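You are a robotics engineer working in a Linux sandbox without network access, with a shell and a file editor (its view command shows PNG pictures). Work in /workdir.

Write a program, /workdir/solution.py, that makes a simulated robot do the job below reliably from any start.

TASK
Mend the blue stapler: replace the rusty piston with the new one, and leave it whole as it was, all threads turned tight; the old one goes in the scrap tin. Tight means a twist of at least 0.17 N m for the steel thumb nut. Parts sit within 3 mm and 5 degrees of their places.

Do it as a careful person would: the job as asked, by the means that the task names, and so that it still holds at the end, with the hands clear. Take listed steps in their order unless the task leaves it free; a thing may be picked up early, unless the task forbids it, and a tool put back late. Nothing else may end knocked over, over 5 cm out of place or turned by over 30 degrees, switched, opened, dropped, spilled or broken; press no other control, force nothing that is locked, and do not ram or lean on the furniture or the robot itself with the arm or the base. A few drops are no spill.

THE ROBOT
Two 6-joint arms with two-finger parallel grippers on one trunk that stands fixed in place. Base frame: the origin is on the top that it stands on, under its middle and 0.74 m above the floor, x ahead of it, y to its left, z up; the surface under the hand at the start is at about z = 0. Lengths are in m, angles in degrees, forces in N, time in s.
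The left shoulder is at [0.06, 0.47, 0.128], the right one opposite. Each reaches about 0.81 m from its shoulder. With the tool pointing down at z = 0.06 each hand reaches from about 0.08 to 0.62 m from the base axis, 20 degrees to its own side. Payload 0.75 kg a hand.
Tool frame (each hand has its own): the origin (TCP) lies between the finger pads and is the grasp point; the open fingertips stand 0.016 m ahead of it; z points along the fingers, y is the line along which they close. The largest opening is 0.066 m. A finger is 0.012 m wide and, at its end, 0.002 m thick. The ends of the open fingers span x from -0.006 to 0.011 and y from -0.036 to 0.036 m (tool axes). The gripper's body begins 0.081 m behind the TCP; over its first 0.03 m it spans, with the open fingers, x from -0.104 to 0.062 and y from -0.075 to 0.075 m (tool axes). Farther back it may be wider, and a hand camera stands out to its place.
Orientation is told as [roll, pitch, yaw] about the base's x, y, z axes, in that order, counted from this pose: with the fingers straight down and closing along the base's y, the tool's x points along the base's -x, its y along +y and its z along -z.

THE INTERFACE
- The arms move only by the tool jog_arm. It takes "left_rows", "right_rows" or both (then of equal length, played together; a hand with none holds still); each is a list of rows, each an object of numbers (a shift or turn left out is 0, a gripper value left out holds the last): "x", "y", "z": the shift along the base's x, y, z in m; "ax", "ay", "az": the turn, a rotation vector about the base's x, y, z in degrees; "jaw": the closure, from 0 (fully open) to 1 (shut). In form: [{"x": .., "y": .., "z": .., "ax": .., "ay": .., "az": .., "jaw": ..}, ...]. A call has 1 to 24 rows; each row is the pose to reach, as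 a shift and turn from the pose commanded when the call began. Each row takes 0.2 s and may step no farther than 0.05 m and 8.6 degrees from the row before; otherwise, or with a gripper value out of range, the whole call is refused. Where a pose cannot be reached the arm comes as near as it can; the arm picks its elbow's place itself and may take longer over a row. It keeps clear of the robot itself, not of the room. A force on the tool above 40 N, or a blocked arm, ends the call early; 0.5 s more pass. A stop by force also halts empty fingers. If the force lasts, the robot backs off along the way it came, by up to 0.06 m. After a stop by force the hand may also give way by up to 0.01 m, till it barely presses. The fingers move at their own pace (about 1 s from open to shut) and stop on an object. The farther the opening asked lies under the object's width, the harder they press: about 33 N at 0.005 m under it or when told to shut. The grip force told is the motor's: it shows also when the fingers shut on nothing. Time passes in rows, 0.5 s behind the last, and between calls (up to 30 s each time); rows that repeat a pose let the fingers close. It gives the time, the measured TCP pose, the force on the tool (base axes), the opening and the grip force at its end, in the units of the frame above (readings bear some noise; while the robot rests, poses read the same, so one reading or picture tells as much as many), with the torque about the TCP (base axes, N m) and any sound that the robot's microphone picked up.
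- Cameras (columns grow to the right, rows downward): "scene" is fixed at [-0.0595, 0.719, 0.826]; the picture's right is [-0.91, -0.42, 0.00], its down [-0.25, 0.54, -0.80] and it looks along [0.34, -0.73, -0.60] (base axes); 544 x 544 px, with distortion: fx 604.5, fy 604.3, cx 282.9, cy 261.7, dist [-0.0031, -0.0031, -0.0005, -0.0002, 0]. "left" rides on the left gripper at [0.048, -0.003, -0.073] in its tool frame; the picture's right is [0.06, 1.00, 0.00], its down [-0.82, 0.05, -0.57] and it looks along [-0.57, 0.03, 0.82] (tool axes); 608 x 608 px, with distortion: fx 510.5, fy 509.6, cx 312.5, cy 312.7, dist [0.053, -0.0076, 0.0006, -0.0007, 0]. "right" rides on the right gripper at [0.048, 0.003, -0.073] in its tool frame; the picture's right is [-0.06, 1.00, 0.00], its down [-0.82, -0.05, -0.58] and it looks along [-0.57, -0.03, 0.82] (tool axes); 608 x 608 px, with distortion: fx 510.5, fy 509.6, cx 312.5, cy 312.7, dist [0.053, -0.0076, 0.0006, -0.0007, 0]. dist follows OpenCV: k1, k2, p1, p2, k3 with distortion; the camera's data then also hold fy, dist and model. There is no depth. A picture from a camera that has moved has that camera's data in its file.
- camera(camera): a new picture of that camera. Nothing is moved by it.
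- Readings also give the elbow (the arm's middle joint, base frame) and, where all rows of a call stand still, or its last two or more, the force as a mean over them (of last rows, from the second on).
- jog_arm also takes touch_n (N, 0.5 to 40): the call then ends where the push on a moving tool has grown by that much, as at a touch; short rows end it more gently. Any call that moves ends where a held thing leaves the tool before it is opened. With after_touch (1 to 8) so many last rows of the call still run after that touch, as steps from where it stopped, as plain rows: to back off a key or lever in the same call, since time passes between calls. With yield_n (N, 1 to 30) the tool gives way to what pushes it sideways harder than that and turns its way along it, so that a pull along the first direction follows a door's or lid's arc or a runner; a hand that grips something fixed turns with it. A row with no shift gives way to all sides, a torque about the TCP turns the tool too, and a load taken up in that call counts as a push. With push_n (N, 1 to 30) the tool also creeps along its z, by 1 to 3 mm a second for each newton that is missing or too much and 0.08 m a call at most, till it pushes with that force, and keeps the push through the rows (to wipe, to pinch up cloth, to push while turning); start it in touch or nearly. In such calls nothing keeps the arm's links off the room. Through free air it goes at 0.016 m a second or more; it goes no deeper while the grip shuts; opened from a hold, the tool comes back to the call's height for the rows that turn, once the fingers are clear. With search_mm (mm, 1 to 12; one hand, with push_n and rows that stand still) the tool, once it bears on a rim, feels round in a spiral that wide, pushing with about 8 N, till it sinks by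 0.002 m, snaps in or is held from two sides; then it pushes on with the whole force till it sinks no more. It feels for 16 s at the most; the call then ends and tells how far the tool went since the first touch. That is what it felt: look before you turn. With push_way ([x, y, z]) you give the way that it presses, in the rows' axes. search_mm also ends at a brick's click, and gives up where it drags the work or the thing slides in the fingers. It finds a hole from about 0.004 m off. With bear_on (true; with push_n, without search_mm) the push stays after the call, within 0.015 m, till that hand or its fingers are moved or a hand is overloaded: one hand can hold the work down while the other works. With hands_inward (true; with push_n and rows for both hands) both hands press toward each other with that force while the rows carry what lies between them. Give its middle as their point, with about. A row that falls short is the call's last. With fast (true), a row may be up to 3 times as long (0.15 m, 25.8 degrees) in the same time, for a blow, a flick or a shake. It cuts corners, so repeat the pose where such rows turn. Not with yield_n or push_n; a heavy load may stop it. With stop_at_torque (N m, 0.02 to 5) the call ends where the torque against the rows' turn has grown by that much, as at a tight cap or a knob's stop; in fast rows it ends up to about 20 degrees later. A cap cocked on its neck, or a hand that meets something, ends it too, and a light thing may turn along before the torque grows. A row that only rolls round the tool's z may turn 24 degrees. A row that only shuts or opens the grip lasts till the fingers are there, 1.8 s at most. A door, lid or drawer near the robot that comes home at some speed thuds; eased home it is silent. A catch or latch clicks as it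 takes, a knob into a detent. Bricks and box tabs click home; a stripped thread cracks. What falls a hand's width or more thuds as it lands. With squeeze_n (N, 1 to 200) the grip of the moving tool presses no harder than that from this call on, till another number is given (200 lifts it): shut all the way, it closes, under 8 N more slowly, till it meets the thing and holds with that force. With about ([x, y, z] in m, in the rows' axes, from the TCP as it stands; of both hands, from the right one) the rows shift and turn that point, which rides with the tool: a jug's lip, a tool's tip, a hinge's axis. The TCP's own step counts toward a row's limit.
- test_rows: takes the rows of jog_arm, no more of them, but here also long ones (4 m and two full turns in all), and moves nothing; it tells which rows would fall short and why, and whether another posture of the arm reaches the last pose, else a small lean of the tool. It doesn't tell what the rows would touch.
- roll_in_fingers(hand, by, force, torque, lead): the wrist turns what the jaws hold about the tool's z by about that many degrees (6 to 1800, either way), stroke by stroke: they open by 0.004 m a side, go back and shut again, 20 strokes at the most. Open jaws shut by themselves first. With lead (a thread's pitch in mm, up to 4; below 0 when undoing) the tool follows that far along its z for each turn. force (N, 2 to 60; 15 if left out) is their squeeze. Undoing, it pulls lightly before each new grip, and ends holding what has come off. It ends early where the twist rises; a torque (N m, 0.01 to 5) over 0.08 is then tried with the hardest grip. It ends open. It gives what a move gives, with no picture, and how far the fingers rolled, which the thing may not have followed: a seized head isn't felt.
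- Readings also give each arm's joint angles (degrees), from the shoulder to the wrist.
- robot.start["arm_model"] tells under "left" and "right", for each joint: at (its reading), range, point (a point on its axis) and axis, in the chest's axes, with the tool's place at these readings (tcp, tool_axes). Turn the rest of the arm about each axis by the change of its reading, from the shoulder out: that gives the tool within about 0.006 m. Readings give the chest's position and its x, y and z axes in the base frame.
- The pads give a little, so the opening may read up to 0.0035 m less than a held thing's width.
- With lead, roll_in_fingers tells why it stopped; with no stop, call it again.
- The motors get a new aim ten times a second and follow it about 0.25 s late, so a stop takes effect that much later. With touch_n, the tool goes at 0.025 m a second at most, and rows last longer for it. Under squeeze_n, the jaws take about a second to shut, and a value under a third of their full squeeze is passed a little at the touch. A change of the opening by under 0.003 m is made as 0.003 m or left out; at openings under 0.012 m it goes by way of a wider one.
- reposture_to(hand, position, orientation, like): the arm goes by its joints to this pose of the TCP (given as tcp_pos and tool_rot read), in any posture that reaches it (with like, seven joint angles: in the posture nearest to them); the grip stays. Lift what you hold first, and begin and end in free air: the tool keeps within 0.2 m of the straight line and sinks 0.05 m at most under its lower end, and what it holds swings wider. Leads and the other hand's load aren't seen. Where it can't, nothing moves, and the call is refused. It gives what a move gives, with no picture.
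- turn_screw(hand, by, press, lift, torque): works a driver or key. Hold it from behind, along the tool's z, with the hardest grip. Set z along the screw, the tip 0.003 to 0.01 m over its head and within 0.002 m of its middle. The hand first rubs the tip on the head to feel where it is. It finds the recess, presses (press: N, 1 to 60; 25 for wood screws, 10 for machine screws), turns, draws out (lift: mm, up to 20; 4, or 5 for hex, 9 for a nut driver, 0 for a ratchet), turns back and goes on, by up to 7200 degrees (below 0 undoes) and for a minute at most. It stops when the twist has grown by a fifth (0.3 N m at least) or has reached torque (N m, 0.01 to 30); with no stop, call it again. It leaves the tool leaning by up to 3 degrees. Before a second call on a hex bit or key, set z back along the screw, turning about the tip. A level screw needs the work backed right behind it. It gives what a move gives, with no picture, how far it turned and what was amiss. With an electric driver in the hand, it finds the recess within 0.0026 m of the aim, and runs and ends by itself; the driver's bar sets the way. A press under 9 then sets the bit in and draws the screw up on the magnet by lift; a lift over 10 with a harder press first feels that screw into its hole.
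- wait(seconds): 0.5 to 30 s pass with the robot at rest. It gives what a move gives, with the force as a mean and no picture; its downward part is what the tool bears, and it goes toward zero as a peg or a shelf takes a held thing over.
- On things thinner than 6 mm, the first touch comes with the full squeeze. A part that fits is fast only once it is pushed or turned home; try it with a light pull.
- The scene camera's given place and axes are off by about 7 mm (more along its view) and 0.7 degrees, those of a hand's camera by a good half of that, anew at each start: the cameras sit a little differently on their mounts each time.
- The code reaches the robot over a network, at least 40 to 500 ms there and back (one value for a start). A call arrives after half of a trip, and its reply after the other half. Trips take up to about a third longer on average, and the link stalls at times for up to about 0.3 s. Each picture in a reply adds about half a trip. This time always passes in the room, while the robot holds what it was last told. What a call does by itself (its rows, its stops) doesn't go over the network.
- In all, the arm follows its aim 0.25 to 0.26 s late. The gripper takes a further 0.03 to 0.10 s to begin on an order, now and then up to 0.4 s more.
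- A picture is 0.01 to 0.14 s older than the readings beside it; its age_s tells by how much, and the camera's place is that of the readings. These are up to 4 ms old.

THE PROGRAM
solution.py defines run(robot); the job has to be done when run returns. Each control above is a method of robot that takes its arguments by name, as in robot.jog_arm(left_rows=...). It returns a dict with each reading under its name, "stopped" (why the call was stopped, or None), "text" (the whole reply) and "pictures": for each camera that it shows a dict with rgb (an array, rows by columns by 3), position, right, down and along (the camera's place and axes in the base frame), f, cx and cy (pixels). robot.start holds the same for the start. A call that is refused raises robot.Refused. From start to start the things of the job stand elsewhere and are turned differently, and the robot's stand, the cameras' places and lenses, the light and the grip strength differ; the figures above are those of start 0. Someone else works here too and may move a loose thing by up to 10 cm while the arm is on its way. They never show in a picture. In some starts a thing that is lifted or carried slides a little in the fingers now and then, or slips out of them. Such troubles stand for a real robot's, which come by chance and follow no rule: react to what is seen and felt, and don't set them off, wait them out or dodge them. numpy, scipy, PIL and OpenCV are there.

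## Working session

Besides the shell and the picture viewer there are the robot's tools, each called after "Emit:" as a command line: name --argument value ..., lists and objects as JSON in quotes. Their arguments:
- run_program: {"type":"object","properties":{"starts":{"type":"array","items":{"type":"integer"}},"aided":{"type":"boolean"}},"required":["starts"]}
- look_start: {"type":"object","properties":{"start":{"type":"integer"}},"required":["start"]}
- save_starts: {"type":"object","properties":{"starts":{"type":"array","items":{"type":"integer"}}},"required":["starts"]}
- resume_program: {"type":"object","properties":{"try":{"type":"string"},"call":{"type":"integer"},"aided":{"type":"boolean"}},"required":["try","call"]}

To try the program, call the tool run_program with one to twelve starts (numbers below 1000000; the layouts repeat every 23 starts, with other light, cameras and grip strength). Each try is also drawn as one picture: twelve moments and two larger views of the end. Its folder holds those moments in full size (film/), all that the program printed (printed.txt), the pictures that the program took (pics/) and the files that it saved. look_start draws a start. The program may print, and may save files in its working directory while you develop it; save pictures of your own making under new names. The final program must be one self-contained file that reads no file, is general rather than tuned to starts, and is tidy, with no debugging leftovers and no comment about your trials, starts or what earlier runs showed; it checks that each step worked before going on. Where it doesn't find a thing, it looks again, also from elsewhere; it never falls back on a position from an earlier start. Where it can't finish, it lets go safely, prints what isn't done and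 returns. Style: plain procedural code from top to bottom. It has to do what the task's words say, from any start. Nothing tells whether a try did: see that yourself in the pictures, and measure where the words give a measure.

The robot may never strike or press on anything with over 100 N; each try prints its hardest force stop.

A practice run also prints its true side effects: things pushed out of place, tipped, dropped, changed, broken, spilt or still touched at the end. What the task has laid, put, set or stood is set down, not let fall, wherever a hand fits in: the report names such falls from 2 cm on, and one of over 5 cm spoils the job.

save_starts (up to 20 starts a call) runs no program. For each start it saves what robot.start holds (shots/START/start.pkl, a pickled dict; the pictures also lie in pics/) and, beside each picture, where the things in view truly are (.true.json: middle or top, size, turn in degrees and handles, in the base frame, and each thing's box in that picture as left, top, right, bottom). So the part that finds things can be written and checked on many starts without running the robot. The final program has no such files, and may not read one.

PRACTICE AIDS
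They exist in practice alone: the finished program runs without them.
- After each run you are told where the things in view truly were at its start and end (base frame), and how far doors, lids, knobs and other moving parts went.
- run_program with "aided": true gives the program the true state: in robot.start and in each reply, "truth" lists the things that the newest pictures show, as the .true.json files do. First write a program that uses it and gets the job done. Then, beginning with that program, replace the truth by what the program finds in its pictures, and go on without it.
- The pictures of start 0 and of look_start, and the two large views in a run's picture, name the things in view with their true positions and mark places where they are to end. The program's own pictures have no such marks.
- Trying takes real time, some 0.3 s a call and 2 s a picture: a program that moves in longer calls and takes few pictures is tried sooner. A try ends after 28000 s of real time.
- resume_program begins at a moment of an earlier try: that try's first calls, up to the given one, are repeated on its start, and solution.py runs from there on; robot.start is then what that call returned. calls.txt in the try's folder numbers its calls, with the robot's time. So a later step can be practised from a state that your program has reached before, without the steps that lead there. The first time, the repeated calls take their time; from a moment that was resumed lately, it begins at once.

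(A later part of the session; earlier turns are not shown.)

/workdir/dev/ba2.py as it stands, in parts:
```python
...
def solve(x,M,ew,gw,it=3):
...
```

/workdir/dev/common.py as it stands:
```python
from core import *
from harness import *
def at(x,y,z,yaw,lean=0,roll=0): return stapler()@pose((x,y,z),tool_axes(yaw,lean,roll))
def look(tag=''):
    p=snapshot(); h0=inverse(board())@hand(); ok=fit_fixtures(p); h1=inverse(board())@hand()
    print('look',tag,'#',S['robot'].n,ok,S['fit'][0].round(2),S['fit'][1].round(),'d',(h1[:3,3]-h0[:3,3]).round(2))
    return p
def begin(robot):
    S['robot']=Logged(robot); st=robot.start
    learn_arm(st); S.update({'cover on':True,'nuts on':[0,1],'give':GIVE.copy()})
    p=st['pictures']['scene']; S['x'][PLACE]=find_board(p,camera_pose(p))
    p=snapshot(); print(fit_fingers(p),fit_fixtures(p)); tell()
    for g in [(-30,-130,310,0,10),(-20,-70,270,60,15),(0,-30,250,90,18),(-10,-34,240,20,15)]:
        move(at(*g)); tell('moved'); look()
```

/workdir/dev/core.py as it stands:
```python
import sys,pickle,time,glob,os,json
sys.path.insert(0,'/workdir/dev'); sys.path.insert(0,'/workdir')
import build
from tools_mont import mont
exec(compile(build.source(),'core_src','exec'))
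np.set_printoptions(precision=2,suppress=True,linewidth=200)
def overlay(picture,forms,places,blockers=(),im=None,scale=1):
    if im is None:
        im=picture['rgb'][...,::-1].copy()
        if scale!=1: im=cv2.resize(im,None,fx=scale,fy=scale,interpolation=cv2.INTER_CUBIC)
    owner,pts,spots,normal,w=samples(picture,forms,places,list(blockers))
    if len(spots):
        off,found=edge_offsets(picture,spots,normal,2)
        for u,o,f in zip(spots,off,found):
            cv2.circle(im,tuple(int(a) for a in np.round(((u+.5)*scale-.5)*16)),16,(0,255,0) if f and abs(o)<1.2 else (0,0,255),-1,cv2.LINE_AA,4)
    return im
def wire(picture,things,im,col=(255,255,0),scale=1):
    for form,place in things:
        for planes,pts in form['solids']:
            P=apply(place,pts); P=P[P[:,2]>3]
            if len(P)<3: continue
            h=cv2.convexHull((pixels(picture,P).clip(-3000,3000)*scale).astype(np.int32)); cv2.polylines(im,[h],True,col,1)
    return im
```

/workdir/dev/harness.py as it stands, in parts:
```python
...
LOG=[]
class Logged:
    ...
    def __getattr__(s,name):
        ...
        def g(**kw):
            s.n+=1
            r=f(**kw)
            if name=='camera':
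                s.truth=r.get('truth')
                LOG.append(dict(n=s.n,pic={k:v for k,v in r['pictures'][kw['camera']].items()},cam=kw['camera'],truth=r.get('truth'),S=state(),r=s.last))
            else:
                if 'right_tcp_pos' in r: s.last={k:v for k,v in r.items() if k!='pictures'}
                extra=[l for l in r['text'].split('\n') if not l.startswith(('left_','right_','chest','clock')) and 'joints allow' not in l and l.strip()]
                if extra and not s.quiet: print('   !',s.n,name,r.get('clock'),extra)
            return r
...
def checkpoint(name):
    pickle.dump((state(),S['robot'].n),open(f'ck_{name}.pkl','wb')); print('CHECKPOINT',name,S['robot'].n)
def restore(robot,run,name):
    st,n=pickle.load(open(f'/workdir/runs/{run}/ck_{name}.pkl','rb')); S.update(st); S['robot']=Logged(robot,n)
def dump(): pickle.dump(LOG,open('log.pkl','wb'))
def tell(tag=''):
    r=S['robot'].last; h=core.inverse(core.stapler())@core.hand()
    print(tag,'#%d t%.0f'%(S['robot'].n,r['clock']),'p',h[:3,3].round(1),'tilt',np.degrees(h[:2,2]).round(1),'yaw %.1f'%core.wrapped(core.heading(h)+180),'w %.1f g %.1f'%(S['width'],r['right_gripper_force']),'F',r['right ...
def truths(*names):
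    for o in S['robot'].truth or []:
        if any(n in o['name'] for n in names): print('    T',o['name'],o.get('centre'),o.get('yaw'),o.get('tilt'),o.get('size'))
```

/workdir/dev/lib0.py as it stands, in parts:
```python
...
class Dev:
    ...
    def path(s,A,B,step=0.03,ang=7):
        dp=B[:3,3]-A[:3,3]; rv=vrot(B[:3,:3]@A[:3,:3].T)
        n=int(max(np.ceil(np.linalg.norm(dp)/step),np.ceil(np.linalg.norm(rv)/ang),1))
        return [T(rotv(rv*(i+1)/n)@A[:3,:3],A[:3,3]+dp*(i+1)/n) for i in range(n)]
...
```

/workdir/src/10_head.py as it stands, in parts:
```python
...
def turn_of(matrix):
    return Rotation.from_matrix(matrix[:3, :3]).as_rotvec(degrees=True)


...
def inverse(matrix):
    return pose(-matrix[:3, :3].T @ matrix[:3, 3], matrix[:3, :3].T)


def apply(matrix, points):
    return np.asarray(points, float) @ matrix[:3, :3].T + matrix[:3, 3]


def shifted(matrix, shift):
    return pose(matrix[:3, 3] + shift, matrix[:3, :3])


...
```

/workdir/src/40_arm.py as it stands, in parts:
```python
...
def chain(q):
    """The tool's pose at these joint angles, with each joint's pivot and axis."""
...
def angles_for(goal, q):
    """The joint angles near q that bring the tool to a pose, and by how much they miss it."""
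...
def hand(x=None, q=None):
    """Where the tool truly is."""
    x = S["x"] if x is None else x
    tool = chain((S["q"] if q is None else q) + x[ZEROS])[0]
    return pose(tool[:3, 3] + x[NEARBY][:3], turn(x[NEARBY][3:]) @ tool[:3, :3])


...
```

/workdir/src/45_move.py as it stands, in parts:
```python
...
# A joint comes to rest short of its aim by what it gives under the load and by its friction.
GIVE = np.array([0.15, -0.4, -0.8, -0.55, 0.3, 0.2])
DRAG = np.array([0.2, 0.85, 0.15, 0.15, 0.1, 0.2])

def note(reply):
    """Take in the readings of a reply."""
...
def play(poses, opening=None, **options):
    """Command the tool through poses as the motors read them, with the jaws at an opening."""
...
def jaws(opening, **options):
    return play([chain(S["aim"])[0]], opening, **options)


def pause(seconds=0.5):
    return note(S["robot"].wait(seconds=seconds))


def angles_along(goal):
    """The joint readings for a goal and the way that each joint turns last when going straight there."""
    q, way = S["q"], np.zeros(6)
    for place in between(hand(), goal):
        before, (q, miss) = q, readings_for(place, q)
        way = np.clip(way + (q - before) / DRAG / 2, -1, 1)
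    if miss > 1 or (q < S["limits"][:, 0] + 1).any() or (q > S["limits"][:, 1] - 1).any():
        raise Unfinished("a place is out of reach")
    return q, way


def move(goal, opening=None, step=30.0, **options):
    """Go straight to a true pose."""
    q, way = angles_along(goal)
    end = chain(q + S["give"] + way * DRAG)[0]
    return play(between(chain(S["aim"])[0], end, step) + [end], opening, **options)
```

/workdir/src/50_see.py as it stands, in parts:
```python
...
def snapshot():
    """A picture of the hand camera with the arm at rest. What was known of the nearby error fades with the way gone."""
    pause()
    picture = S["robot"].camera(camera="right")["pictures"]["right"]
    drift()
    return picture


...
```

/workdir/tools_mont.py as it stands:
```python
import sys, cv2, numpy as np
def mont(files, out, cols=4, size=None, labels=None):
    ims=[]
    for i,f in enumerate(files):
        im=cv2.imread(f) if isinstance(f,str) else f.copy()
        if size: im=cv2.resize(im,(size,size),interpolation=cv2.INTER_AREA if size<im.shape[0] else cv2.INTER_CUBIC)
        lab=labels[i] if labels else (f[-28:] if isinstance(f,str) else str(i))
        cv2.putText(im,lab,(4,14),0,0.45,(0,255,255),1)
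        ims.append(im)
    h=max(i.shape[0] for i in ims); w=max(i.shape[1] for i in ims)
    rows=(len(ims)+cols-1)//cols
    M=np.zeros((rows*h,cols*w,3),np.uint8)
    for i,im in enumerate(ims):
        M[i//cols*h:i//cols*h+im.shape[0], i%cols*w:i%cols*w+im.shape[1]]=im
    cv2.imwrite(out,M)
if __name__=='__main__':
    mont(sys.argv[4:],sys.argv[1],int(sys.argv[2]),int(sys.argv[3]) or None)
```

Emit:
run_program --starts '[0,13,5]' --aided true

```text
start 0: the program ran to its end; ended at 102 s after 75 calls; force stops 0; side effects: none; picture: runs/008_start0/film.png
truly, at the start (base frame, m): new piston middle [0.36, -0.289, 0.062], turned -90.0 degrees; stapler head cover middle [0.32, -0.03, 0.169], turned -90.0 degrees; steel thumb nut middle [0.32, 0.004, 0.188], turned -90.0 degrees; steel thumb nut middle [0.32, -0.064, 0.188], turned -90.0 degrees; scrap tin top [0.225, -0.315, 0.016], turned -90.0 degrees; scrap tin middle [0.225, -0.315, 0.025], turned -90.0 degrees; seat foam middle [0.48, 0.6, 0.032]; clamped air stapler middle [0.32, -0.099, 0.103], turned -90.0 degrees; bare seat pad middle [0.48, 0.6, 0.008], turned -94.0 degrees; service board middle [0.3, -0.08, 0.031], turned -90.0 degrees; pliers middle [0.571, 0.305, 0.008], turned -2.0 degrees
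truly, at the end (base frame, m): new piston middle [0.36, -0.289, 0.062], turned -90.0 degrees; stapler head cover middle [0.32, -0.03, 0.169], turned -90.0 degrees; steel thumb nut middle [0.32, 0.004, 0.188], turned -90.0 degrees; steel thumb nut middle [0.32, -0.064, 0.188], turned -90.0 degrees; scrap tin top [0.225, -0.315, 0.016], turned -90.0 degrees; clamped air stapler middle [0.32, -0.099, 0.103], turned -90.0 degrees; service board middle [0.3, -0.08, 0.031], turned -90.0 degrees; stapler leaflet middle [0.581, -0.11, 0.133], turned -95.0 degrees; scrap tin middle [0.225, -0.315, 0.025], turned -90.0 degrees; seat foam middle [0.48, 0.6, 0.032]; bare seat pad middle [0.48, 0.6, 0.008], turned -94.0 degrees; tape measure middle [0.524, 0.194, 0.033], turned -96.0 degrees; pliers middle [0.571, 0.305, 0.008], turned -2.0 degrees
True True
 #2 t2 p [ -32.5 -270.9  373.6] tilt [ 0.5 -0.6] yaw -2.6 w 66.0 g 0.1 F [0.8, -0.5, 1.1] M [-0.05, 0.05, 0.04] lead [-0.12  0.03 -0.05  0.1   0.06 -0.  ]
moved #3 t4 p [ -30.4 -132.   310.9] tilt [10.4 -0.5] yaw 0.1 w 66.0 g 0.0 F [-2.1, -4.1, -2.9] M [-0.06, 0.09, 0.02] lead [ 0.11  0.71 -1.17  0.    0.03  0.39]
look  # 5 True [0.93 0.   0.87 0.   0.98] [95.  0. 28.  0. 27.] d [-1.03 -0.35 -0.41]
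moved #6 t9 p [-19.9 -70.8 273. ] tilt [ 7.4 13.2] yaw 59.7 w 66.0 g 0.0 F [-0.3, 0.3, 0.5] M [-0.09, 0.06, -0.02] lead [ 0.12  0.71 -0.55 -0.62  0.07 -0.15]
look  # 8 True [1.   0.93 0.95 0.96 0.98] [77. 15. 59. 23. 31.] d [-0.28 -0.56  0.56]
moved #9 t12 p [ -0.5 -30.6 248.5] tilt [-0.5 17.5] yaw 89.7 w 66.0 g 0.1 F [-3.5, -4.1, -2.1] M [0.11, -0.08, -0.03] lead [ 0.08  0.31 -1.   -0.72  0.1  -0.13]
look  # 11 True [1.   0.85 0.99 1.   1.  ] [91. 13. 82. 28. 48.] d [ 0.38 -0.26 -0.32]
moved #12 t16 p [-12.2 -35.3 242.8] tilt [14.6  5.4] yaw 20.1 w 66.0 g 0.0 F [-2.8, -3.8, -2.2] M [0.07, 0.03, 0.02] lead [-0.05  0.99 -1.86 -0.11  0.98  0.05]
look  # 14 True [0.95 0.   0.91 1.   1.  ] [18.  3. 77.  6. 41.] d [-0.39  0.39  0.24]
 #15 t20 p [ -0.5 -34.9 234.6] tilt [ 5.8 10.2] yaw 59.8 w 66.0 g 0.1 F [-2.9, -5.0, -2.5] M [0.06, -0.06, -0.04] lead [-0.03  0.48 -1.16 -0.44  0.35 -0.16]
a mean [ 0.35  0.43  0.   -0.68  0.04  0.14] sd [0.05 0.17 0.34 0.13 0.26 0.1 ] creep [ 0.01  0.01  0.1  -0.   -0.03 -0.03]
b mean [ 0.36  0.68 -0.56 -0.67  0.29  0.11] sd [0.13 0.14 0.29 0.12 0.19 0.13] creep [ 0.01  0.    0.09 -0.01 -0.05  0.01]
c mean [ 0.39  0.74 -0.79 -0.84  0.47  0.19] sd [0.13 0.17 0.21 0.14 0.19 0.17] creep [ 0.02  0.08  0.   -0.02  0.08 -0.05]
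d mean [ 0.13  0.61 -1.41 -0.44  0.23  0.44] sd [0.07 0.12 0.22 0.07 0.23 0.18] creep [-0.01  0.03 -0.06  0.01 -0.04  0.01]
e mean [-0.02  0.54 -1.22 -0.32  0.12  0.21] sd [0.11 0.11 0.18 0.2  0.22 0.18] creep [-0.02  0.03 -0.08  0.02  0.02 -0.02]

start 13: the program ran to its end; ended at 101 s after 75 calls; force stops 0; side effects: none; picture: runs/008_start13/film.png
truly, at the start (base frame, m): new piston middle [0.41, -0.289, 0.062], turned -90.0 degrees; stapler head cover middle [0.37, -0.03, 0.169], turned -90.0 degrees; steel thumb nut middle [0.37, 0.004, 0.188], turned -90.0 degrees; steel thumb nut middle [0.37, -0.064, 0.188], turned -90.0 degrees; scrap tin top [0.275, -0.315, 0.016], turned -90.0 degrees; scrap tin middle [0.275, -0.315, 0.025], turned -90.0 degrees; clamped air stapler middle [0.37, -0.099, 0.103], turned -90.0 degrees; service board middle [0.35, -0.08, 0.031], turned -90.0 degrees; seat foam middle [0.53, 0.6, 0.032]; bare seat pad middle [0.53, 0.6, 0.008], turned -94.0 degrees
truly, at the end (base frame, m): new piston middle [0.41, -0.289, 0.062], turned -90.0 degrees; stapler head cover middle [0.37, -0.03, 0.169], turned -90.0 degrees; steel thumb nut middle [0.37, 0.004, 0.188], turned -90.0 degrees; steel thumb nut middle [0.37, -0.064, 0.188], turned -90.0 degrees; scrap tin top [0.275, -0.315, 0.016], turned -90.0 degrees; clamped air stapler middle [0.37, -0.099, 0.103], turned -90.0 degrees; service board middle [0.35, -0.08, 0.031], turned -90.0 degrees; stapler leaflet middle [0.641, -0.103, 0.133], turned -90.0 degrees; scrap tin middle [0.275, -0.315, 0.025], turned -90.0 degrees; tape measure middle [0.557, 0.209, 0.033], turned -88.0 degrees; seat foam middle [0.53, 0.6, 0.032]; bare seat pad middle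 [0.53, 0.6, 0.008], turned -94.0 degrees
True True
 #2 t2 p [ -72.  -260.4  351. ] tilt [-2.   0.8] yaw 2.7 w 66.0 g 0.0 F [0.8, 0.2, 2.8] M [-0.04, 0.09, 0.01] lead [-0.05 -0.   -0.02  0.11 -0.01 -0.01]
moved #3 t4 p [ -31.6 -130.2  310.5] tilt [10.4 -0.3] yaw 0.0 w 66.0 g 0.1 F [-3.4, -5.5, -3.2] M [-0.07, 0.12, -0.02] lead [-0.09  0.67 -1.21 -0.1   0.18  0.13]
look  # 5 True [0.97 0.   0.74 0.   0.96] [92.  0. 25.  0. 19.] d [ 3.1  -1.45 -0.24]
moved #6 t8 p [-20.3 -70.7 269.6] tilt [ 7.2 12.6] yaw 59.8 w 66.0 g 0.0 F [-1.3, -0.9, -0.6] M [-0.12, 0.06, -0.01] lead [-0.01  0.4  -0.73 -0.42 -0.08 -0.15]
look  # 8 True [1.   0.87 0.9  1.   0.98] [79. 15. 65. 25. 34.] d [ 0.45 -0.2  -0.02]
moved #9 t12 p [  1.  -31.4 246.5] tilt [-0.4 17.4] yaw 89.5 w 66.0 g 0.0 F [-4.8, -5.5, -3.3] M [0.03, -0.07, -0.05] lead [ 0.23  0.27 -1.29 -0.64  0.35 -0.12]
look  # 11 True [1.   0.8  0.94 1.   1.  ] [83. 10. 88. 31. 55.] d [ 0.16 -0.19 -0.43]
moved #12 t16 p [-11.2 -35.2 241.3] tilt [14.5  5.2] yaw 20.0 w 66.0 g 0.1 F [-3.0, -5.9, -2.9] M [0.1, -0.05, -0.02] lead [ 0.14  0.57 -1.92 -0.26  1.02  0.13]
look  # 14 True [1.   1.   0.88 1.   1.  ] [14.  1. 85.  4. 48.] d [-0.38  0.47  0.23]
 #15 t19 p [  0.9 -34.9 231.7] tilt [ 5.6 10.1] yaw 59.9 w 66.0 g 0.0 F [-4.3, -4.9, -3.5] M [0.1, -0.06, -0.03] lead [ 0.17  0.32 -1.34 -0.59  0.56  0.13]
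a mean [ 0.42  0.47 -0.63 -0.66  0.58  0.1 ] sd [0.12 0.14 0.3  0.1  0.2  0.09] creep [ 0.02  0.05  0.07 -0.03  0.06 -0.04]
b mean [ 0.34  0.61 -0.87 -0.69  0.62  0.02] sd [0.04 0.28 0.26 0.1  0.23 0.07] creep [ 0.01  0.04  0.02 -0.01  0.03  0.01]
c mean [ 0.22  0.76 -1.05 -0.65  0.72 -0.04] sd [0.14 0.32 0.6  0.15 0.36 0.18] creep [ 0.02  0.04  0.12 -0.    0.04 -0.07]
d mean [ 0.1   0.76 -1.59 -0.52  0.15  0.46] sd [0.11 0.1  0.29 0.14 0.09 0.17] creep [-0.01  0.04 -0.08  0.01 -0.   -0.01]
e mean [ 0.08  0.44 -1.16 -0.44  0.07  0.46] sd [0.04 0.09 0.2  0.08 0.22 0.09] creep [-0.01  0.03 -0.07  0.   -0.02  0.01]

start 5: the program ran to its end; ended at 120 s after 75 calls; force stops 0; side effects: none; picture: runs/008_start5/film.png
truly, at the start (base frame, m): new piston middle [0.36, -0.289, 0.062], turned -90.0 degrees; stapler head cover middle [0.32, -0.03, 0.169], turned -90.0 degrees; steel thumb nut middle [0.32, 0.004, 0.188], turned -90.0 degrees; steel thumb nut middle [0.32, -0.064, 0.188], turned -90.0 degrees; scrap tin top [0.225, -0.315, 0.016], turned -90.0 degrees; scrap tin middle [0.225, -0.315, 0.025], turned -90.0 degrees; clamped air stapler middle [0.32, -0.099, 0.103], turned -90.0 degrees; seat foam middle [0.48, 0.6, 0.032]; service board middle [0.3, -0.08, 0.031], turned -90.0 degrees; bare seat pad middle [0.48, 0.6, 0.008], turned -94.0 degrees; staple strip middle [0.548, -0.342, 0.009], turned -85.0 degrees; staple strip middle [0.553, -0.368, 0.009], turned -88.0 degrees; staple box middle [0.549, -0.368, 0.014], turned -87.0 degrees; staple strip middle [0.558, -0.394, 0.009], turned -84.0 degrees; stapler leaflet middle [0.588, -0.083, 0.133], turned -93.0 degrees
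truly, at the end (base frame, m): new piston middle [0.36, -0.289, 0.062], turned -90.0 degrees; stapler head cover middle [0.32, -0.03, 0.169], turned -90.0 degrees; steel thumb nut middle [0.32, 0.004, 0.188], turned -90.0 degrees; steel thumb nut middle [0.32, -0.064, 0.188], turned -90.0 degrees; scrap tin top [0.225, -0.315, 0.016], turned -90.0 degrees; clamped air stapler middle [0.32, -0.099, 0.103], turned -90.0 degrees; service board middle [0.3, -0.08, 0.031], turned -90.0 degrees; stapler leaflet middle [0.588, -0.083, 0.133], turned -93.0 degrees; scrap tin middle [0.225, -0.315, 0.025], turned -90.0 degrees; seat foam middle [0.48, 0.6, 0.032]; tape measure middle [0.534, 0.194, 0.033], turned -107.0 degrees; bare seat pad middle [0.48, 0.6, 0.008], turned -94.0 degrees; staple strip middle [0.548, -0.342, 0.009], turned -85.0 degrees; staple box middle [0.549, -0.368, 0.014], turned -87.0 degrees; staple strip middle [0.553, -0.368, 0.009], turned -88.0 degrees
True True
 #2 t2 p [ -24.9 -269.8  350.5] tilt [-1.  -2.8] yaw -2.2 w 65.9 g 0.2 F [1.8, 0.7, 2.5] M [-0.05, 0.11, 0.02] lead [-0.04 -0.05  0.02  0.06  0.08  0.02]
moved #3 t5 p [ -31.8 -130.1  311.2] tilt [10.6 -0.5] yaw 0.1 w 65.9 g 0.0 F [-1.9, -3.8, -3.9] M [-0.09, 0.03, -0.02] lead [-0.36  0.58 -0.97  0.24 -0.05 -0.05]
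look  # 5 True [0.95 0.   0.7  0.   0.97] [90.  0. 24.  0. 21.] d [-1.56 -1.36 -0.5 ]
moved #6 t10 p [-20.4 -70.5 272.4] tilt [ 7.6 13.1] yaw 60.0 w 65.9 g 0.1 F [-0.8, 0.6, 1.2] M [-0.02, 0.02, -0.02] lead [-0.08  0.77 -0.74 -0.35  0.26 -0.06]
look  # 8 True [1.   1.   0.93 1.   0.98] [76. 14. 64. 25. 34.] d [ 0.34 -0.41 -0.51]
moved #9 t14 p [ -0.2 -31.1 248.5] tilt [-0.7 17.2] yaw 89.7 w 65.9 g 0.1 F [-3.2, -3.9, -3.7] M [0.04, -0.06, -0.06] lead [ 0.13  0.1  -0.63 -0.68 -0.41 -0.06]
look  # 11 True [1.   0.87 0.96 1.   1.  ] [82.  8. 78. 30. 54.] d [ 0.63 -0.22 -0.49]
moved #12 t19 p [-10.6 -35.7 242.9] tilt [14.8  5.2] yaw 20.2 w 65.9 g 0.0 F [-3.1, -5.6, -3.3] M [0.03, -0.03, 0.03] lead [ 0.06  0.77 -1.58  0.06  0.77  0.24]
look  # 14 True [1.   0.   0.9  0.   0.98] [15.  0. 82.  0. 47.] d [-0.24 -0.08 -0.21]
 #15 t23 p [  0.1 -35.1 235.8] tilt [ 5.9 10.3] yaw 60.1 w 65.9 g 0.2 F [-3.2, -4.3, -2.6] M [0.05, -0.08, -0.02] lead [ 0.07  0.39 -1.01 -0.48  0.28  0.22]
a mean [ 0.38  0.42 -0.56 -0.72  0.51  0.17] sd [0.15 0.3  0.5  0.11 0.28 0.21] creep [ 0.01  0.05  0.05  0.01  0.02 -0.07]
b mean [ 0.31  0.52 -0.63 -0.65  0.64  0.02] sd [0.06 0.13 0.31 0.05 0.19 0.17] creep [ 0.    0.05  0.07 -0.01  0.02 -0.08]
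c mean [ 0.3   0.56 -0.59 -0.7   0.59  0.05] sd [0.19 0.13 0.25 0.19 0.27 0.2 ] creep [-0.    0.01  0.12  0.02 -0.02 -0.09]
d mean [-0.12  0.65 -1.46 -0.46  0.29  0.24] sd [0.05 0.1  0.16 0.09 0.19 0.15] creep [-0.02  0.05 -0.1   0.   -0.01 -0.  ]
e mean [-0.01  0.45 -1.1  -0.42  0.07  0.44] sd [0.11 0.05 0.09 0.19 0.2  0.13] creep [-0.03  0.06 -0.13  0.03  0.    0.03]
```

```bash
cd /workdir; cat >> dev/common.py <<'EOF'
def settle(goal,tol=0.4,rounds=12,point=(0,0,0),verbose=True):
    out=[]
    for k in range(rounds):
        h=hand(); e=apply(goal,point)-apply(h,point); tw=turn_of(goal@inverse(h))
        out.append('%.1f/%.1f/%.1f'%(np.hypot(*e[:2]),e[2],np.linalg.norm(tw)))
        if np.hypot(*e[:2])<tol and abs(e[2])<1.2 and np.linalg.norm(tw)<1.2: break
        tool,piv,ax=chain(S['q'])
        J=np.c_[np.radians(np.cross(ax,apply(tool,point)-piv)),ax].T
        W=np.array([1,1,.4,.5,.5,.5]); cost=np.array([.3,.3,.4,.8,1.2,.5])
        A=J*W[:,None]; need=np.linalg.solve(A.T@A+np.diag(cost**2)*0.5,A.T@(W*np.r_[e,tw]))
        way=np.where(np.abs(need)>np.array([.025,.08,.05,.15,.2,.15]),np.sign(need),0)
        step=np.where(way!=0,need+(way-S['way'])*DRAG,0); S['way']=np.where(way!=0,way,S['way'])
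        play([chain(S['aim']+step)[0]]*2)
    if verbose: print('  settle',' '.join(out))
EOF
python3 - <<'EOF'
s=open('src/45_move.py').read()
s=s.replace('''    q, way = S["q"], np.zeros(6)
''','''    q, way = S["q"], S["way"]
''').replace("way + (q - before) / DRAG / 2","way + (q - before) / 0.25").replace('''    q, way = angles_along(goal)
    end = chain(q + S["give"] + way * DRAG)[0]''','''    q, S["way"] = angles_along(goal)
    end = chain(q + S["give"] + S["way"] * DRAG)[0]''').replace('''GIVE = np.array([0.15, -0.4, -0.8, -0.55, 0.3, 0.2])
DRAG = np.array([0.2, 0.85, 0.15, 0.15, 0.1, 0.2])''','''GIVE = np.array([0.15, -0.15, -0.9, -0.5, 0.3, 0.15])
DRAG = np.array([0.18, 0.75, 0.3, 0.15, 0.2, 0.17])''')
open('src/45_move.py','w').write(s)
s=open('dev/common.py').read()
s=s.replace("'give':GIVE.copy()","'give':GIVE.copy(),'way':np.zeros(6)")
open('dev/common.py','w').write(s)
EOF
cat > solution.py <<'EOF'
import sys; sys.path.insert(0,'/workdir/dev')
from common import *
def run(robot):
    try:
        begin(robot)
        for k in range(8):
            g=at(np.random.uniform(-20,20),-34+np.random.uniform(-20,20),np.random.uniform(225,245),np.random.uniform(40,80),np.random.uniform(12,20))
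            move(g); settle(g)
        g=at(0,-34,220,60,0); move(g); look(); settle(g); checkpoint('hover')
        g=at(3*0.5,-34+3*.87,203,60,0); move(g,opening=45,step=5); settle(g); tell('down'); look(); checkpoint('down')
        jaws(0,squeeze_n=15); tell('shut'); look()
        jaws(36); tell('open')
        r=note(S['robot'].roll_in_fingers(hand='right',by=-360,lead=-1.0)); tell('rolled'); print(r['text']); look(); truths('nut')
        r=note(S['robot'].roll_in_fingers(hand='right',by=-360,lead=-1.0,torque=0.6)); tell('rolled');  look(); truths('nut')
        checkpoint('rolled')
    finally:
        dump()
EOF
```

```text
(no output)
```

Emit:
run_program --starts '[0]' --aided true

```text
start 0: the program ran to its end; ended at 205 s after 102 calls; force stops 0; side effects: none; picture: runs/009_start0/film.png
truly, at the start (base frame, m): new piston middle [0.36, -0.289, 0.062], turned -90.0 degrees; stapler head cover middle [0.32, -0.03, 0.169], turned -90.0 degrees; steel thumb nut middle [0.32, 0.004, 0.188], turned -90.0 degrees; steel thumb nut middle [0.32, -0.064, 0.188], turned -90.0 degrees; scrap tin top [0.225, -0.315, 0.016], turned -90.0 degrees; scrap tin middle [0.225, -0.315, 0.025], turned -90.0 degrees; seat foam middle [0.48, 0.6, 0.032]; clamped air stapler middle [0.32, -0.099, 0.103], turned -90.0 degrees; bare seat pad middle [0.48, 0.6, 0.008], turned -94.0 degrees; service board middle [0.3, -0.08, 0.031], turned -90.0 degrees; pliers middle [0.571, 0.305, 0.008], turned -2.0 degrees
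truly, at the end (base frame, m): new piston middle [0.36, -0.289, 0.062], turned -90.0 degrees; stapler head cover middle [0.32, -0.03, 0.169], turned -90.0 degrees; steel thumb nut middle [0.32, 0.004, 0.188], turned -90.0 degrees; steel thumb nut middle [0.32, -0.064, 0.189], turned 51.0 degrees; scrap tin top [0.225, -0.315, 0.016], turned -90.0 degrees; clamped air stapler middle [0.32, -0.099, 0.103], turned -90.0 degrees; service board middle [0.3, -0.08, 0.031], turned -90.0 degrees; stapler leaflet middle [0.581, -0.11, 0.133], turned -95.0 degrees; scrap tin middle [0.225, -0.315, 0.025], turned -90.0 degrees; seat foam middle [0.48, 0.6, 0.032]; tape measure middle [0.524, 0.194, 0.033], turned -96.0 degrees; bare seat pad middle [0.48, 0.6, 0.008], turned -94.0 degrees; pliers middle [0.571, 0.305, 0.008], turned -2.0 degrees
1.3/-0.9/0.4 1.2/3.2/0.1 1.5/0.6/0.5 0.3/0.0/0.2
down #90 t99 p [  1.2 -31.6 203. ] tilt [0.2 0. ] yaw 60.1 w 45.0 g 0.1 F [0.6, -0.2, -0.9] M [0.1, -0.06, 0.05] lead [-0.2  -1.12 -0.94 -0.51  0.33  0.03]
look  # 92 True [0.97 0.97 0.94 1.   1.  ] [59. 34. 65. 24. 57.] d [ 0.13  0.16 -0.13]
CHECKPOINT down 92
shut #93 t102 p [  1.2 -31.7 201.3] tilt [-0.2  0. ] yaw 60.1 w 23.9 g 13.2 F [-1.7, -0.8, -2.9] M [0.11, -0.05, 0.07] lead [-0.08 -1.1  -1.28 -0.8   0.52  0.12]
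look  # 95 True [1.   1.   0.79 0.   1.  ] [52. 19. 52.  0. 57.] d [ 0.06 -0.15  0.08]
open #96 t104 p [  1.4 -32.6 201.8] tilt [-0.1 -0.1] yaw 60.0 w 35.9 g 0.0 F [0.0, -0.3, -1.9] M [0.11, 0.0, -0.03] lead [-0.1  -1.06 -1.27 -0.59  0.39  0.02]
   ! 97 roll_in_fingers 144.9 ['fingers rolled: -153.0', 'strokes: 5', 'stopped: the arm has no room for the strokes']
rolled #97 t145 p [ -0.5 -34.5 202.7] tilt [0.7 0.1] yaw -138.5 w 23.9 g 16.1 F [-0.1, 0.5, -0.8] M [-0.01, 0.04, -0.02] lead [ -0.35   0.22  -3.17  -0.12   1.7  161.33]
clock: 144.9
left_tcp_pos: [0.3006, 0.4707, 0.3255]
left_tool_rot: [-0.2, 0.5, -0.1]
left_force: [0.0, -0.7, -0.9]
left_ft_torque: [-0.01, -0.03, 0.05]
left_width: 0.066
left_gripper_force: 0.0
left_joint angles: [-0.3, -19.2, 0.0, 90.8, 0.2, 108.9, -0.3]
left_elbow: [0.018, 0.4701, 0.4308]
right_tcp_pos: [0.3198, -0.0665, 0.2017]
right_tool_rot: [-0.2, 0.0, -136.2]
right_force: [-0.1, 0.5, -0.8]
right_ft_torque: [-0.01, 0.04, -0.02]
right_width: 0.0239
right_gripper_force: 16.1
right_joint angles: [57.1, 25.0, 0.0, 59.9, 0.2, 95.0, -166.7]
right_elbow: [0.158, -0.3181, 0.3751]
chest position: [0.0001, 0.0001, 0.128]
chest axes: [[1.0, 0.0, 0.0], [0.0, 1.0, 0.0], [0.0, 0.0, 1.0]]
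fingers rolled: -153.0
strokes: 5
stopped: the arm has no room for the strokes
look  # 99 True [1.   0.54 1.   1.   0.95] [46. 26. 41.  9. 57.] d [ 0.19  0.09 -0.54]
    T steel thumb nut [0.32, 0.004, 0.188] -90.0 0 [0.025, 0.025, 0.014]
    T steel thumb nut [0.32, -0.064, 0.188] 61.0 0 [0.025, 0.025, 0.014]
   ! 100 roll_in_fingers 203.3 ['fingers rolled: -360.0', 'strokes: 5']
rolled #100 t203 p [ -0.9 -34.2 200.4] tilt [-0.1  0.2] yaw 142.1 w 37.2 g 0.1 F [0.3, 1.2, 0.7] M [-0.1, -0.01, -0.01] lead [-0.17 -0.01 -3.16 -0.71  1.57 81.96]
look  # 102 True [1.   0.56 0.77 0.   0.62] [64. 18. 71.  0. 56.] d [ 0.88 -0.01 -0.01]
    T steel thumb nut [0.32, 0.004, 0.188] -90.0 0 [0.025, 0.025, 0.014]
    T steel thumb nut [0.32, -0.064, 0.189] 51.0 0 [0.025, 0.025, 0.014]
CHECKPOINT rolled 102
```

```bash
cd /workdir; grep settle runs/009_start0/printed.txt; ls runs/009_start0/pics | grep png; python3 tools_mont.py tmp/m.png 2 608 $(ls runs/009_start0/pics/*right.png | tail -4); tail -8 runs/009_start0/calls.txt | cut -c1-300
```

```text
  settle 0.6/2.0/0.2 1.4/-0.0/0.3 0.8/0.4/0.2 2.5/1.4/0.5 1.0/1.8/0.5 0.5/0.8/0.4 0.7/-1.8/0.4 1.0/1.6/0.3 0.8/1.4/0.6 1.3/-3.4/0.5 0.9/-0.6/0.4 1.7/1.0/0.4
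  settle 1.5/1.7/0.5 2.3/2.9/0.4 0.7/1.2/0.3 1.1/-1.1/0.4 1.6/2.3/0.4 0.5/-1.2/0.6 1.7/-1.3/0.6 0.3/-1.0/0.5
  settle 1.8/4.7/0.4 1.3/2.0/0.6 1.5/0.4/0.4 0.3/-1.3/0.2 1.6/-2.8/0.5 1.0/-0.6/0.3 1.4/-1.0/0.3 0.5/-1.1/0.3 0.4/-1.0/0.3
  settle 0.9/4.5/0.6 0.1/1.7/0.3 0.9/-1.3/0.2 1.4/-0.2/0.3 1.4/-0.2/0.4 1.0/1.2/0.3 0.6/-2.5/0.4 1.5/-1.6/0.3 0.5/-1.6/0.4 0.4/4.8/0.6 0.5/1.2/0.3 2.3/-0.4/0.2
  settle 1.9/3.2/0.5 1.1/1.7/0.2 0.4/-2.0/0.4 0.8/-0.0/0.3 0.5/-1.5/0.5 1.4/-0.4/0.5 1.1/-0.4/0.6 0.3/0.3/0.3
  settle 0.6/0.6/0.2 0.9/-0.6/0.2 0.4/-0.4/0.4
  settle 1.2/-2.1/0.4 0.9/0.8/0.3 0.7/1.0/0.3 0.7/1.1/0.5 0.7/1.2/0.5 1.3/1.1/0.4 0.3/0.5/0.3
  settle 0.9/0.3/0.4 0.5/0.1/0.4 0.3/0.4/0.6
  settle 1.1/1.1/0.2 1.2/0.8/0.4 0.4/0.5/0.3 0.2/0.2/0.1
  settle 1.4/0.1/0.4 1.7/1.3/0.5 1.3/-0.9/0.4 1.2/3.2/0.1 1.5/0.6/0.5 0.3/0.0/0.2
000_left.png
000_right.png
000_scene.png
002_right.png
006_right.png
009_right.png
013_right.png
017_right.png
097_right.png
110_right.png
114_right.png
119_right.png
123_right.png
95 103.3 s camera
96 104.4 s jog_arm
97 144.9 s roll_in_fingers
98 146.0 s wait
99 146.1 s camera
100 203.3 s roll_in_fingers
101 204.4 s wait
102 204.5 s camera
```

View /workdir/tmp/m.png

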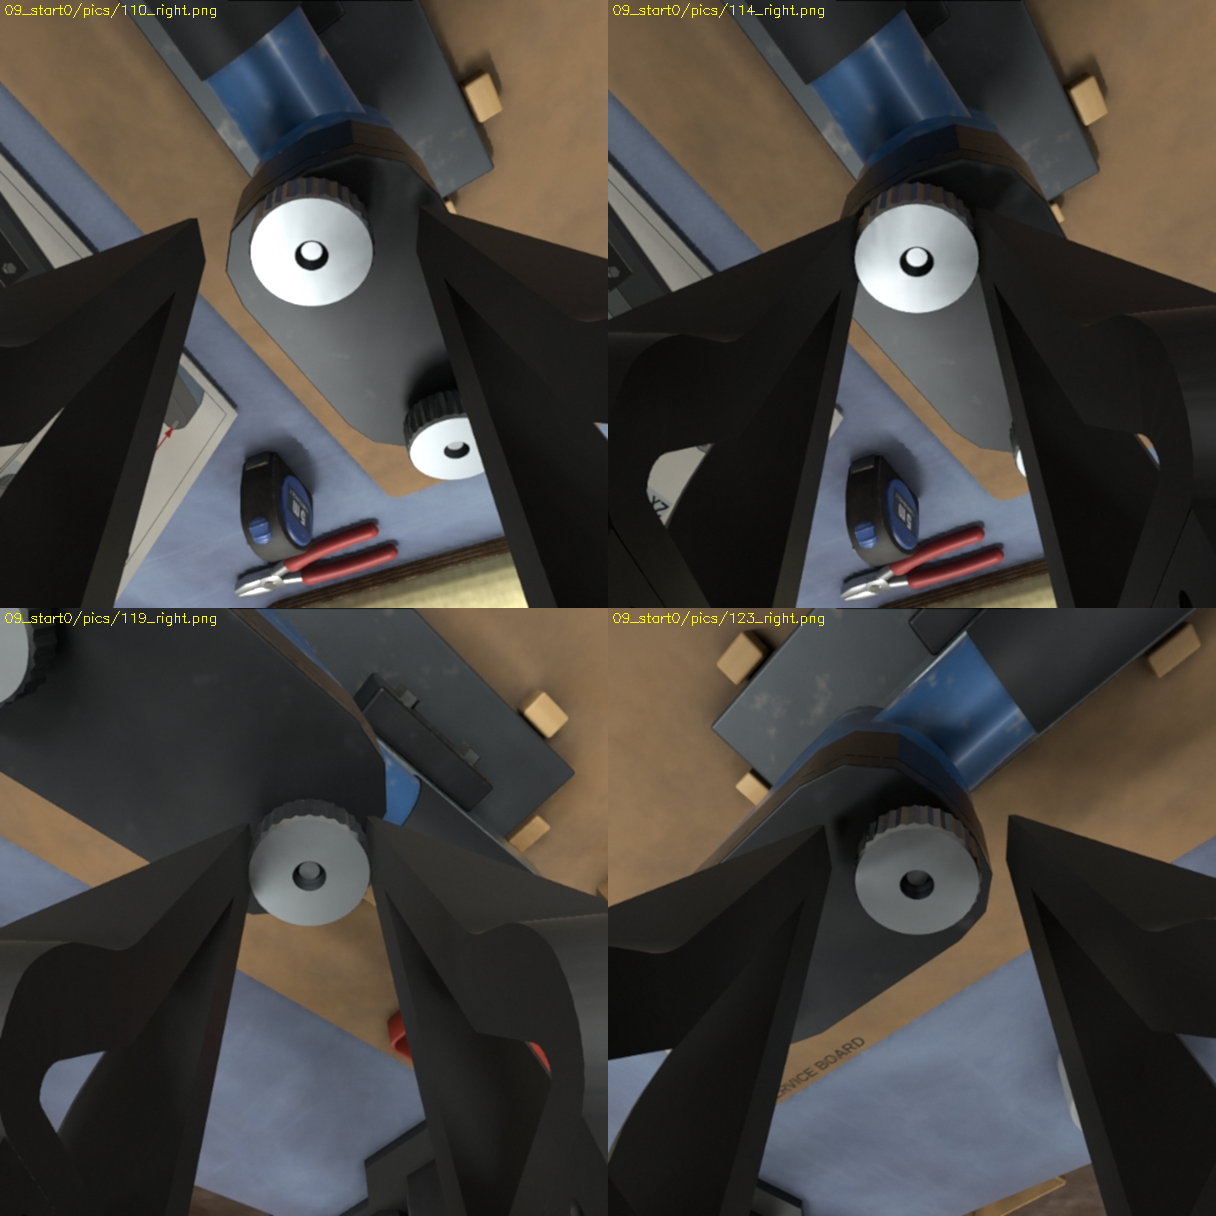

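```bash
cd /workdir; cat >> dev/common.py <<'EOF'
def roll(by,rise=0.0,opening=None,**kw):
    """by: change of the last joint"""
    start=chain(S['aim'])[0]; n=int(abs(by)/23)+1
    rows=[dict(zip(("x","y","z","ax","ay","az"),np.r_[0,0,rise*k/n/1000,start[:3,2]*by*k/n].tolist())) for k in range(1,n+1)]
    if opening is not None: rows=[dict(r,jaw=1-opening/66) for r in rows]
    r=note(S['robot'].jog_arm(right_rows=rows,**kw))
    if r['stopped']: S['aim']=S['q']+S['give']
    else:
        S['aim'][5]+=by; S['aim']=angles_for(shifted(chain(S['aim'])[0],(0,0,rise)),S['aim'])[0]
    return r
def nudge(d,**kw): return play([shifted(chain(S['aim'])[0],d)],**kw)
EOF
cat > solution.py <<'EOF'
import sys; sys.path.insert(0,'/workdir/dev')
from common import *
def run(robot):
    try:
        restore(robot,'009_start0','down')
        nudge((-1.5,-2.6,0),opening=36); tell()
        for k in range(14):
            roll(165-S['aim'][5]); tell('back')
            jaws(0,squeeze_n=20); tell('shut')
            roll(-330,0.9); tell('turned')
            z0=hand()[2,3]; nudge((0,0,9)); tell('pull'); z1=hand()[2,3]
            p=snapshot(); truths('nut')
            if z1-z0>4: break
            nudge((0,0,-9)); jaws(36)
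        checkpoint('off')
        nudge((0,0,20)); snapshot(); truths('nut')
    finally:
        dump()
EOF
```

```text
(no output)
```

Emit:
resume_program --try "009_start0" --call 92 --aided true

```text
start 0: the program ran to its end; ended at 125 s after 18 calls; force stops 0; side effects: none; picture: runs/010_start0/film.png
truly, at the start (base frame, m): new piston middle [0.36, -0.289, 0.062], turned -90.0 degrees; stapler head cover middle [0.32, -0.03, 0.169], turned -90.0 degrees; steel thumb nut middle [0.32, 0.004, 0.188], turned -90.0 degrees; steel thumb nut middle [0.32, -0.064, 0.188], turned -90.0 degrees; scrap tin top [0.225, -0.315, 0.016], turned -90.0 degrees; scrap tin middle [0.225, -0.315, 0.025], turned -90.0 degrees; seat foam middle [0.48, 0.6, 0.032]; clamped air stapler middle [0.32, -0.099, 0.103], turned -90.0 degrees; bare seat pad middle [0.48, 0.6, 0.008], turned -94.0 degrees; service board middle [0.3, -0.08, 0.031], turned -90.0 degrees; pliers middle [0.571, 0.305, 0.008], turned -2.0 degrees
truly, at the end (base frame, m): new piston middle [0.36, -0.289, 0.062], turned -90.0 degrees; stapler head cover middle [0.32, -0.03, 0.169], turned -90.0 degrees; steel thumb nut middle [0.32, 0.004, 0.188], turned -90.0 degrees; steel thumb nut middle [0.32, -0.064, 0.189], turned -120.0 degrees; scrap tin top [0.225, -0.315, 0.016], turned -90.0 degrees; clamped air stapler middle [0.32, -0.099, 0.103], turned -90.0 degrees; service board middle [0.3, -0.08, 0.031], turned -90.0 degrees; stapler leaflet middle [0.581, -0.11, 0.133], turned -95.0 degrees; scrap tin middle [0.225, -0.315, 0.025], turned -90.0 degrees; seat foam middle [0.48, 0.6, 0.032]; bare seat pad middle [0.48, 0.6, 0.008], turned -94.0 degrees; tape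 measure middle [0.524, 0.194, 0.033], turned -96.0 degrees; pliers middle [0.571, 0.305, 0.008], turned -2.0 degrees
 #93 t101 p [  1.4 -33.2 198.6] tilt [-0.1 -0.1] yaw 60.0 w 35.9 g 0.0 F [4.2, 6.0, 2.2] M [-0.11, 0.05, -0.01] lead [-0.07 -1.59 -1.02 -0.59  0.67  0.06]
back #94 t103 p [  1.5 -37.1 208.5] tilt [ 0.8 -1.2] yaw -110.5 w 35.9 g 0.0 F [-1.6, -3.0, -1.3] M [0.03, 0.01, -0.04] lead [-0.34 -1.34  0.46  0.72 -1.38 -0.17]
shut #95 t105 p [ -0.8 -35.3 208.3] tilt [ 0.7 -1. ] yaw -110.2 w 23.7 g 19.6 F [-0.3, 0.7, 0.7] M [-0.09, -0.01, 0.03] lead [-0.59 -1.33  0.42  0.5  -1.3  -0.15]
turned #96 t108 p [ -0.7 -34.4 209.5] tilt [ 0.3 -0.5] yaw -141.1 w 23.7 g 19.5 F [-2.1, -0.6, 0.0] M [0.25, 0.09, -0.05] lead [-0.43 -1.37  0.54 -0.02 -1.16 -0.95]
pull #97 t109 p [ -1.6 -34.1 213.2] tilt [ 0.1 -1.2] yaw -140.6 w 18.5 g 0.1 F [-1.7, -3.9, -1.7] M [0.08, -0.02, 0.0] lead [-0.58 -1.69  0.03  0.11 -1.   -0.58]
    T steel thumb nut [0.32, 0.004, 0.188] -90.0 0 [0.025, 0.025, 0.014]
    T steel thumb nut [0.32, -0.064, 0.189] -125.0 0 [0.025, 0.025, 0.014]
   ! 100 jog_arm 110.8 ['stopped in row 1 (right hand): the held thing left the tool; the commanded pose is now the measured one']
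back #102 t116 p [  0.2 -34.7 215.9] tilt [ 0.1 -1.5] yaw -109.5 w 35.9 g 0.0 F [1.9, 2.8, 2.4] M [-0.01, 0.06, 0.03] lead [ 0.12 -0.69 -0.13 -0.74 -0.2   0.8 ]
shut #103 t118 p [ -0.4 -34.3 214.9] tilt [-0.1 -1.4] yaw -110.0 w 0.0 g 5.7 F [0.8, 1.6, -0.2] M [0.1, -0.04, -0.03] lead [ 0.12 -0.7  -0.31 -0.95 -0.07  0.26]
turned #104 t121 p [  4.1 -36.7 212.7] tilt [ 0.4 -2. ] yaw -140.9 w 0.0 g 6.0 F [3.1, 2.9, 2.8] M [-0.02, -0.05, 0.0] lead [ 0.39 -0.86 -0.67 -0.12  0.25 -0.22]
pull #105 t122 p [  1.7 -37.9 220.7] tilt [-0.1 -2. ] yaw -140.3 w 0.0 g 6.2 F [-1.8, -2.0, -2.0] M [0.06, -0.08, -0.04] lead [ 0.37 -0.4  -1.62 -0.5   0.45  0.29]
    T steel thumb nut [0.32, 0.004, 0.188] -90.0 0 [0.025, 0.025, 0.014]
    T steel thumb nut [0.32, -0.064, 0.189] -120.0 0 [0.025, 0.025, 0.014]
CHECKPOINT off 107
    T steel thumb nut [0.32, 0.004, 0.188] -90.0 0 [0.025, 0.025, 0.014]
    T steel thumb nut [0.32, -0.064, 0.189] -120.0 0 [0.025, 0.025, 0.014]
```

```bash
cd /workdir; python3 - <<'EOF'
s=open('dev/harness.py').read()
s=s.replace("            if name=='camera':","            CALLS.append(dict(n=s.n,name=name,kw=kw,r={k:v for k,v in r.items() if k!='pictures'},aim=S.get('aim',np.zeros(6)).copy()))\n            if name=='camera':").replace("LOG=[]","LOG=[];CALLS=[]").replace("def dump(): pickle.dump(LOG,open('log.pkl','wb'))","def dump(): pickle.dump(LOG,open('log.pkl','wb')); pickle.dump(CALLS,open('calls.pkl','wb'))")
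s=s.replace("'lead',(S['aim']-S['q']).round(2))","'lead',(S['aim']-S['q']).round(2),'q',S['q'].round(1))")
open('dev/harness.py','w').write(s)
EOF
cat > solution.py <<'EOF'
import sys; sys.path.insert(0,'/workdir/dev')
from common import *
def run(robot):
    try:
        restore(robot,'009_start0','down')
        nudge((0,0,30),opening=36); tell()
        for k in range(3): roll(55); tell('roll')
        for k in range(6): roll(-55); tell('roll')
        roll(330); tell('roll')
        roll(-330); tell('roll')
        roll(165); tell('roll')
        r=nudge((0,0,3),touch_n=0.5); tell('touch'); print(r['stopped'])
        r=roll(20,stop_at_torque=0.02); tell('torque'); print(r['stopped'])
        pause(); tell(); pause(); tell()
        for k in range(3): roll(50); tell('roll')
        for k in range(6): roll(-55); tell('roll')
        roll(330); tell('roll')
        roll(-330); tell('roll')
    finally:
        dump()
EOF
```

```text
(no output)
```

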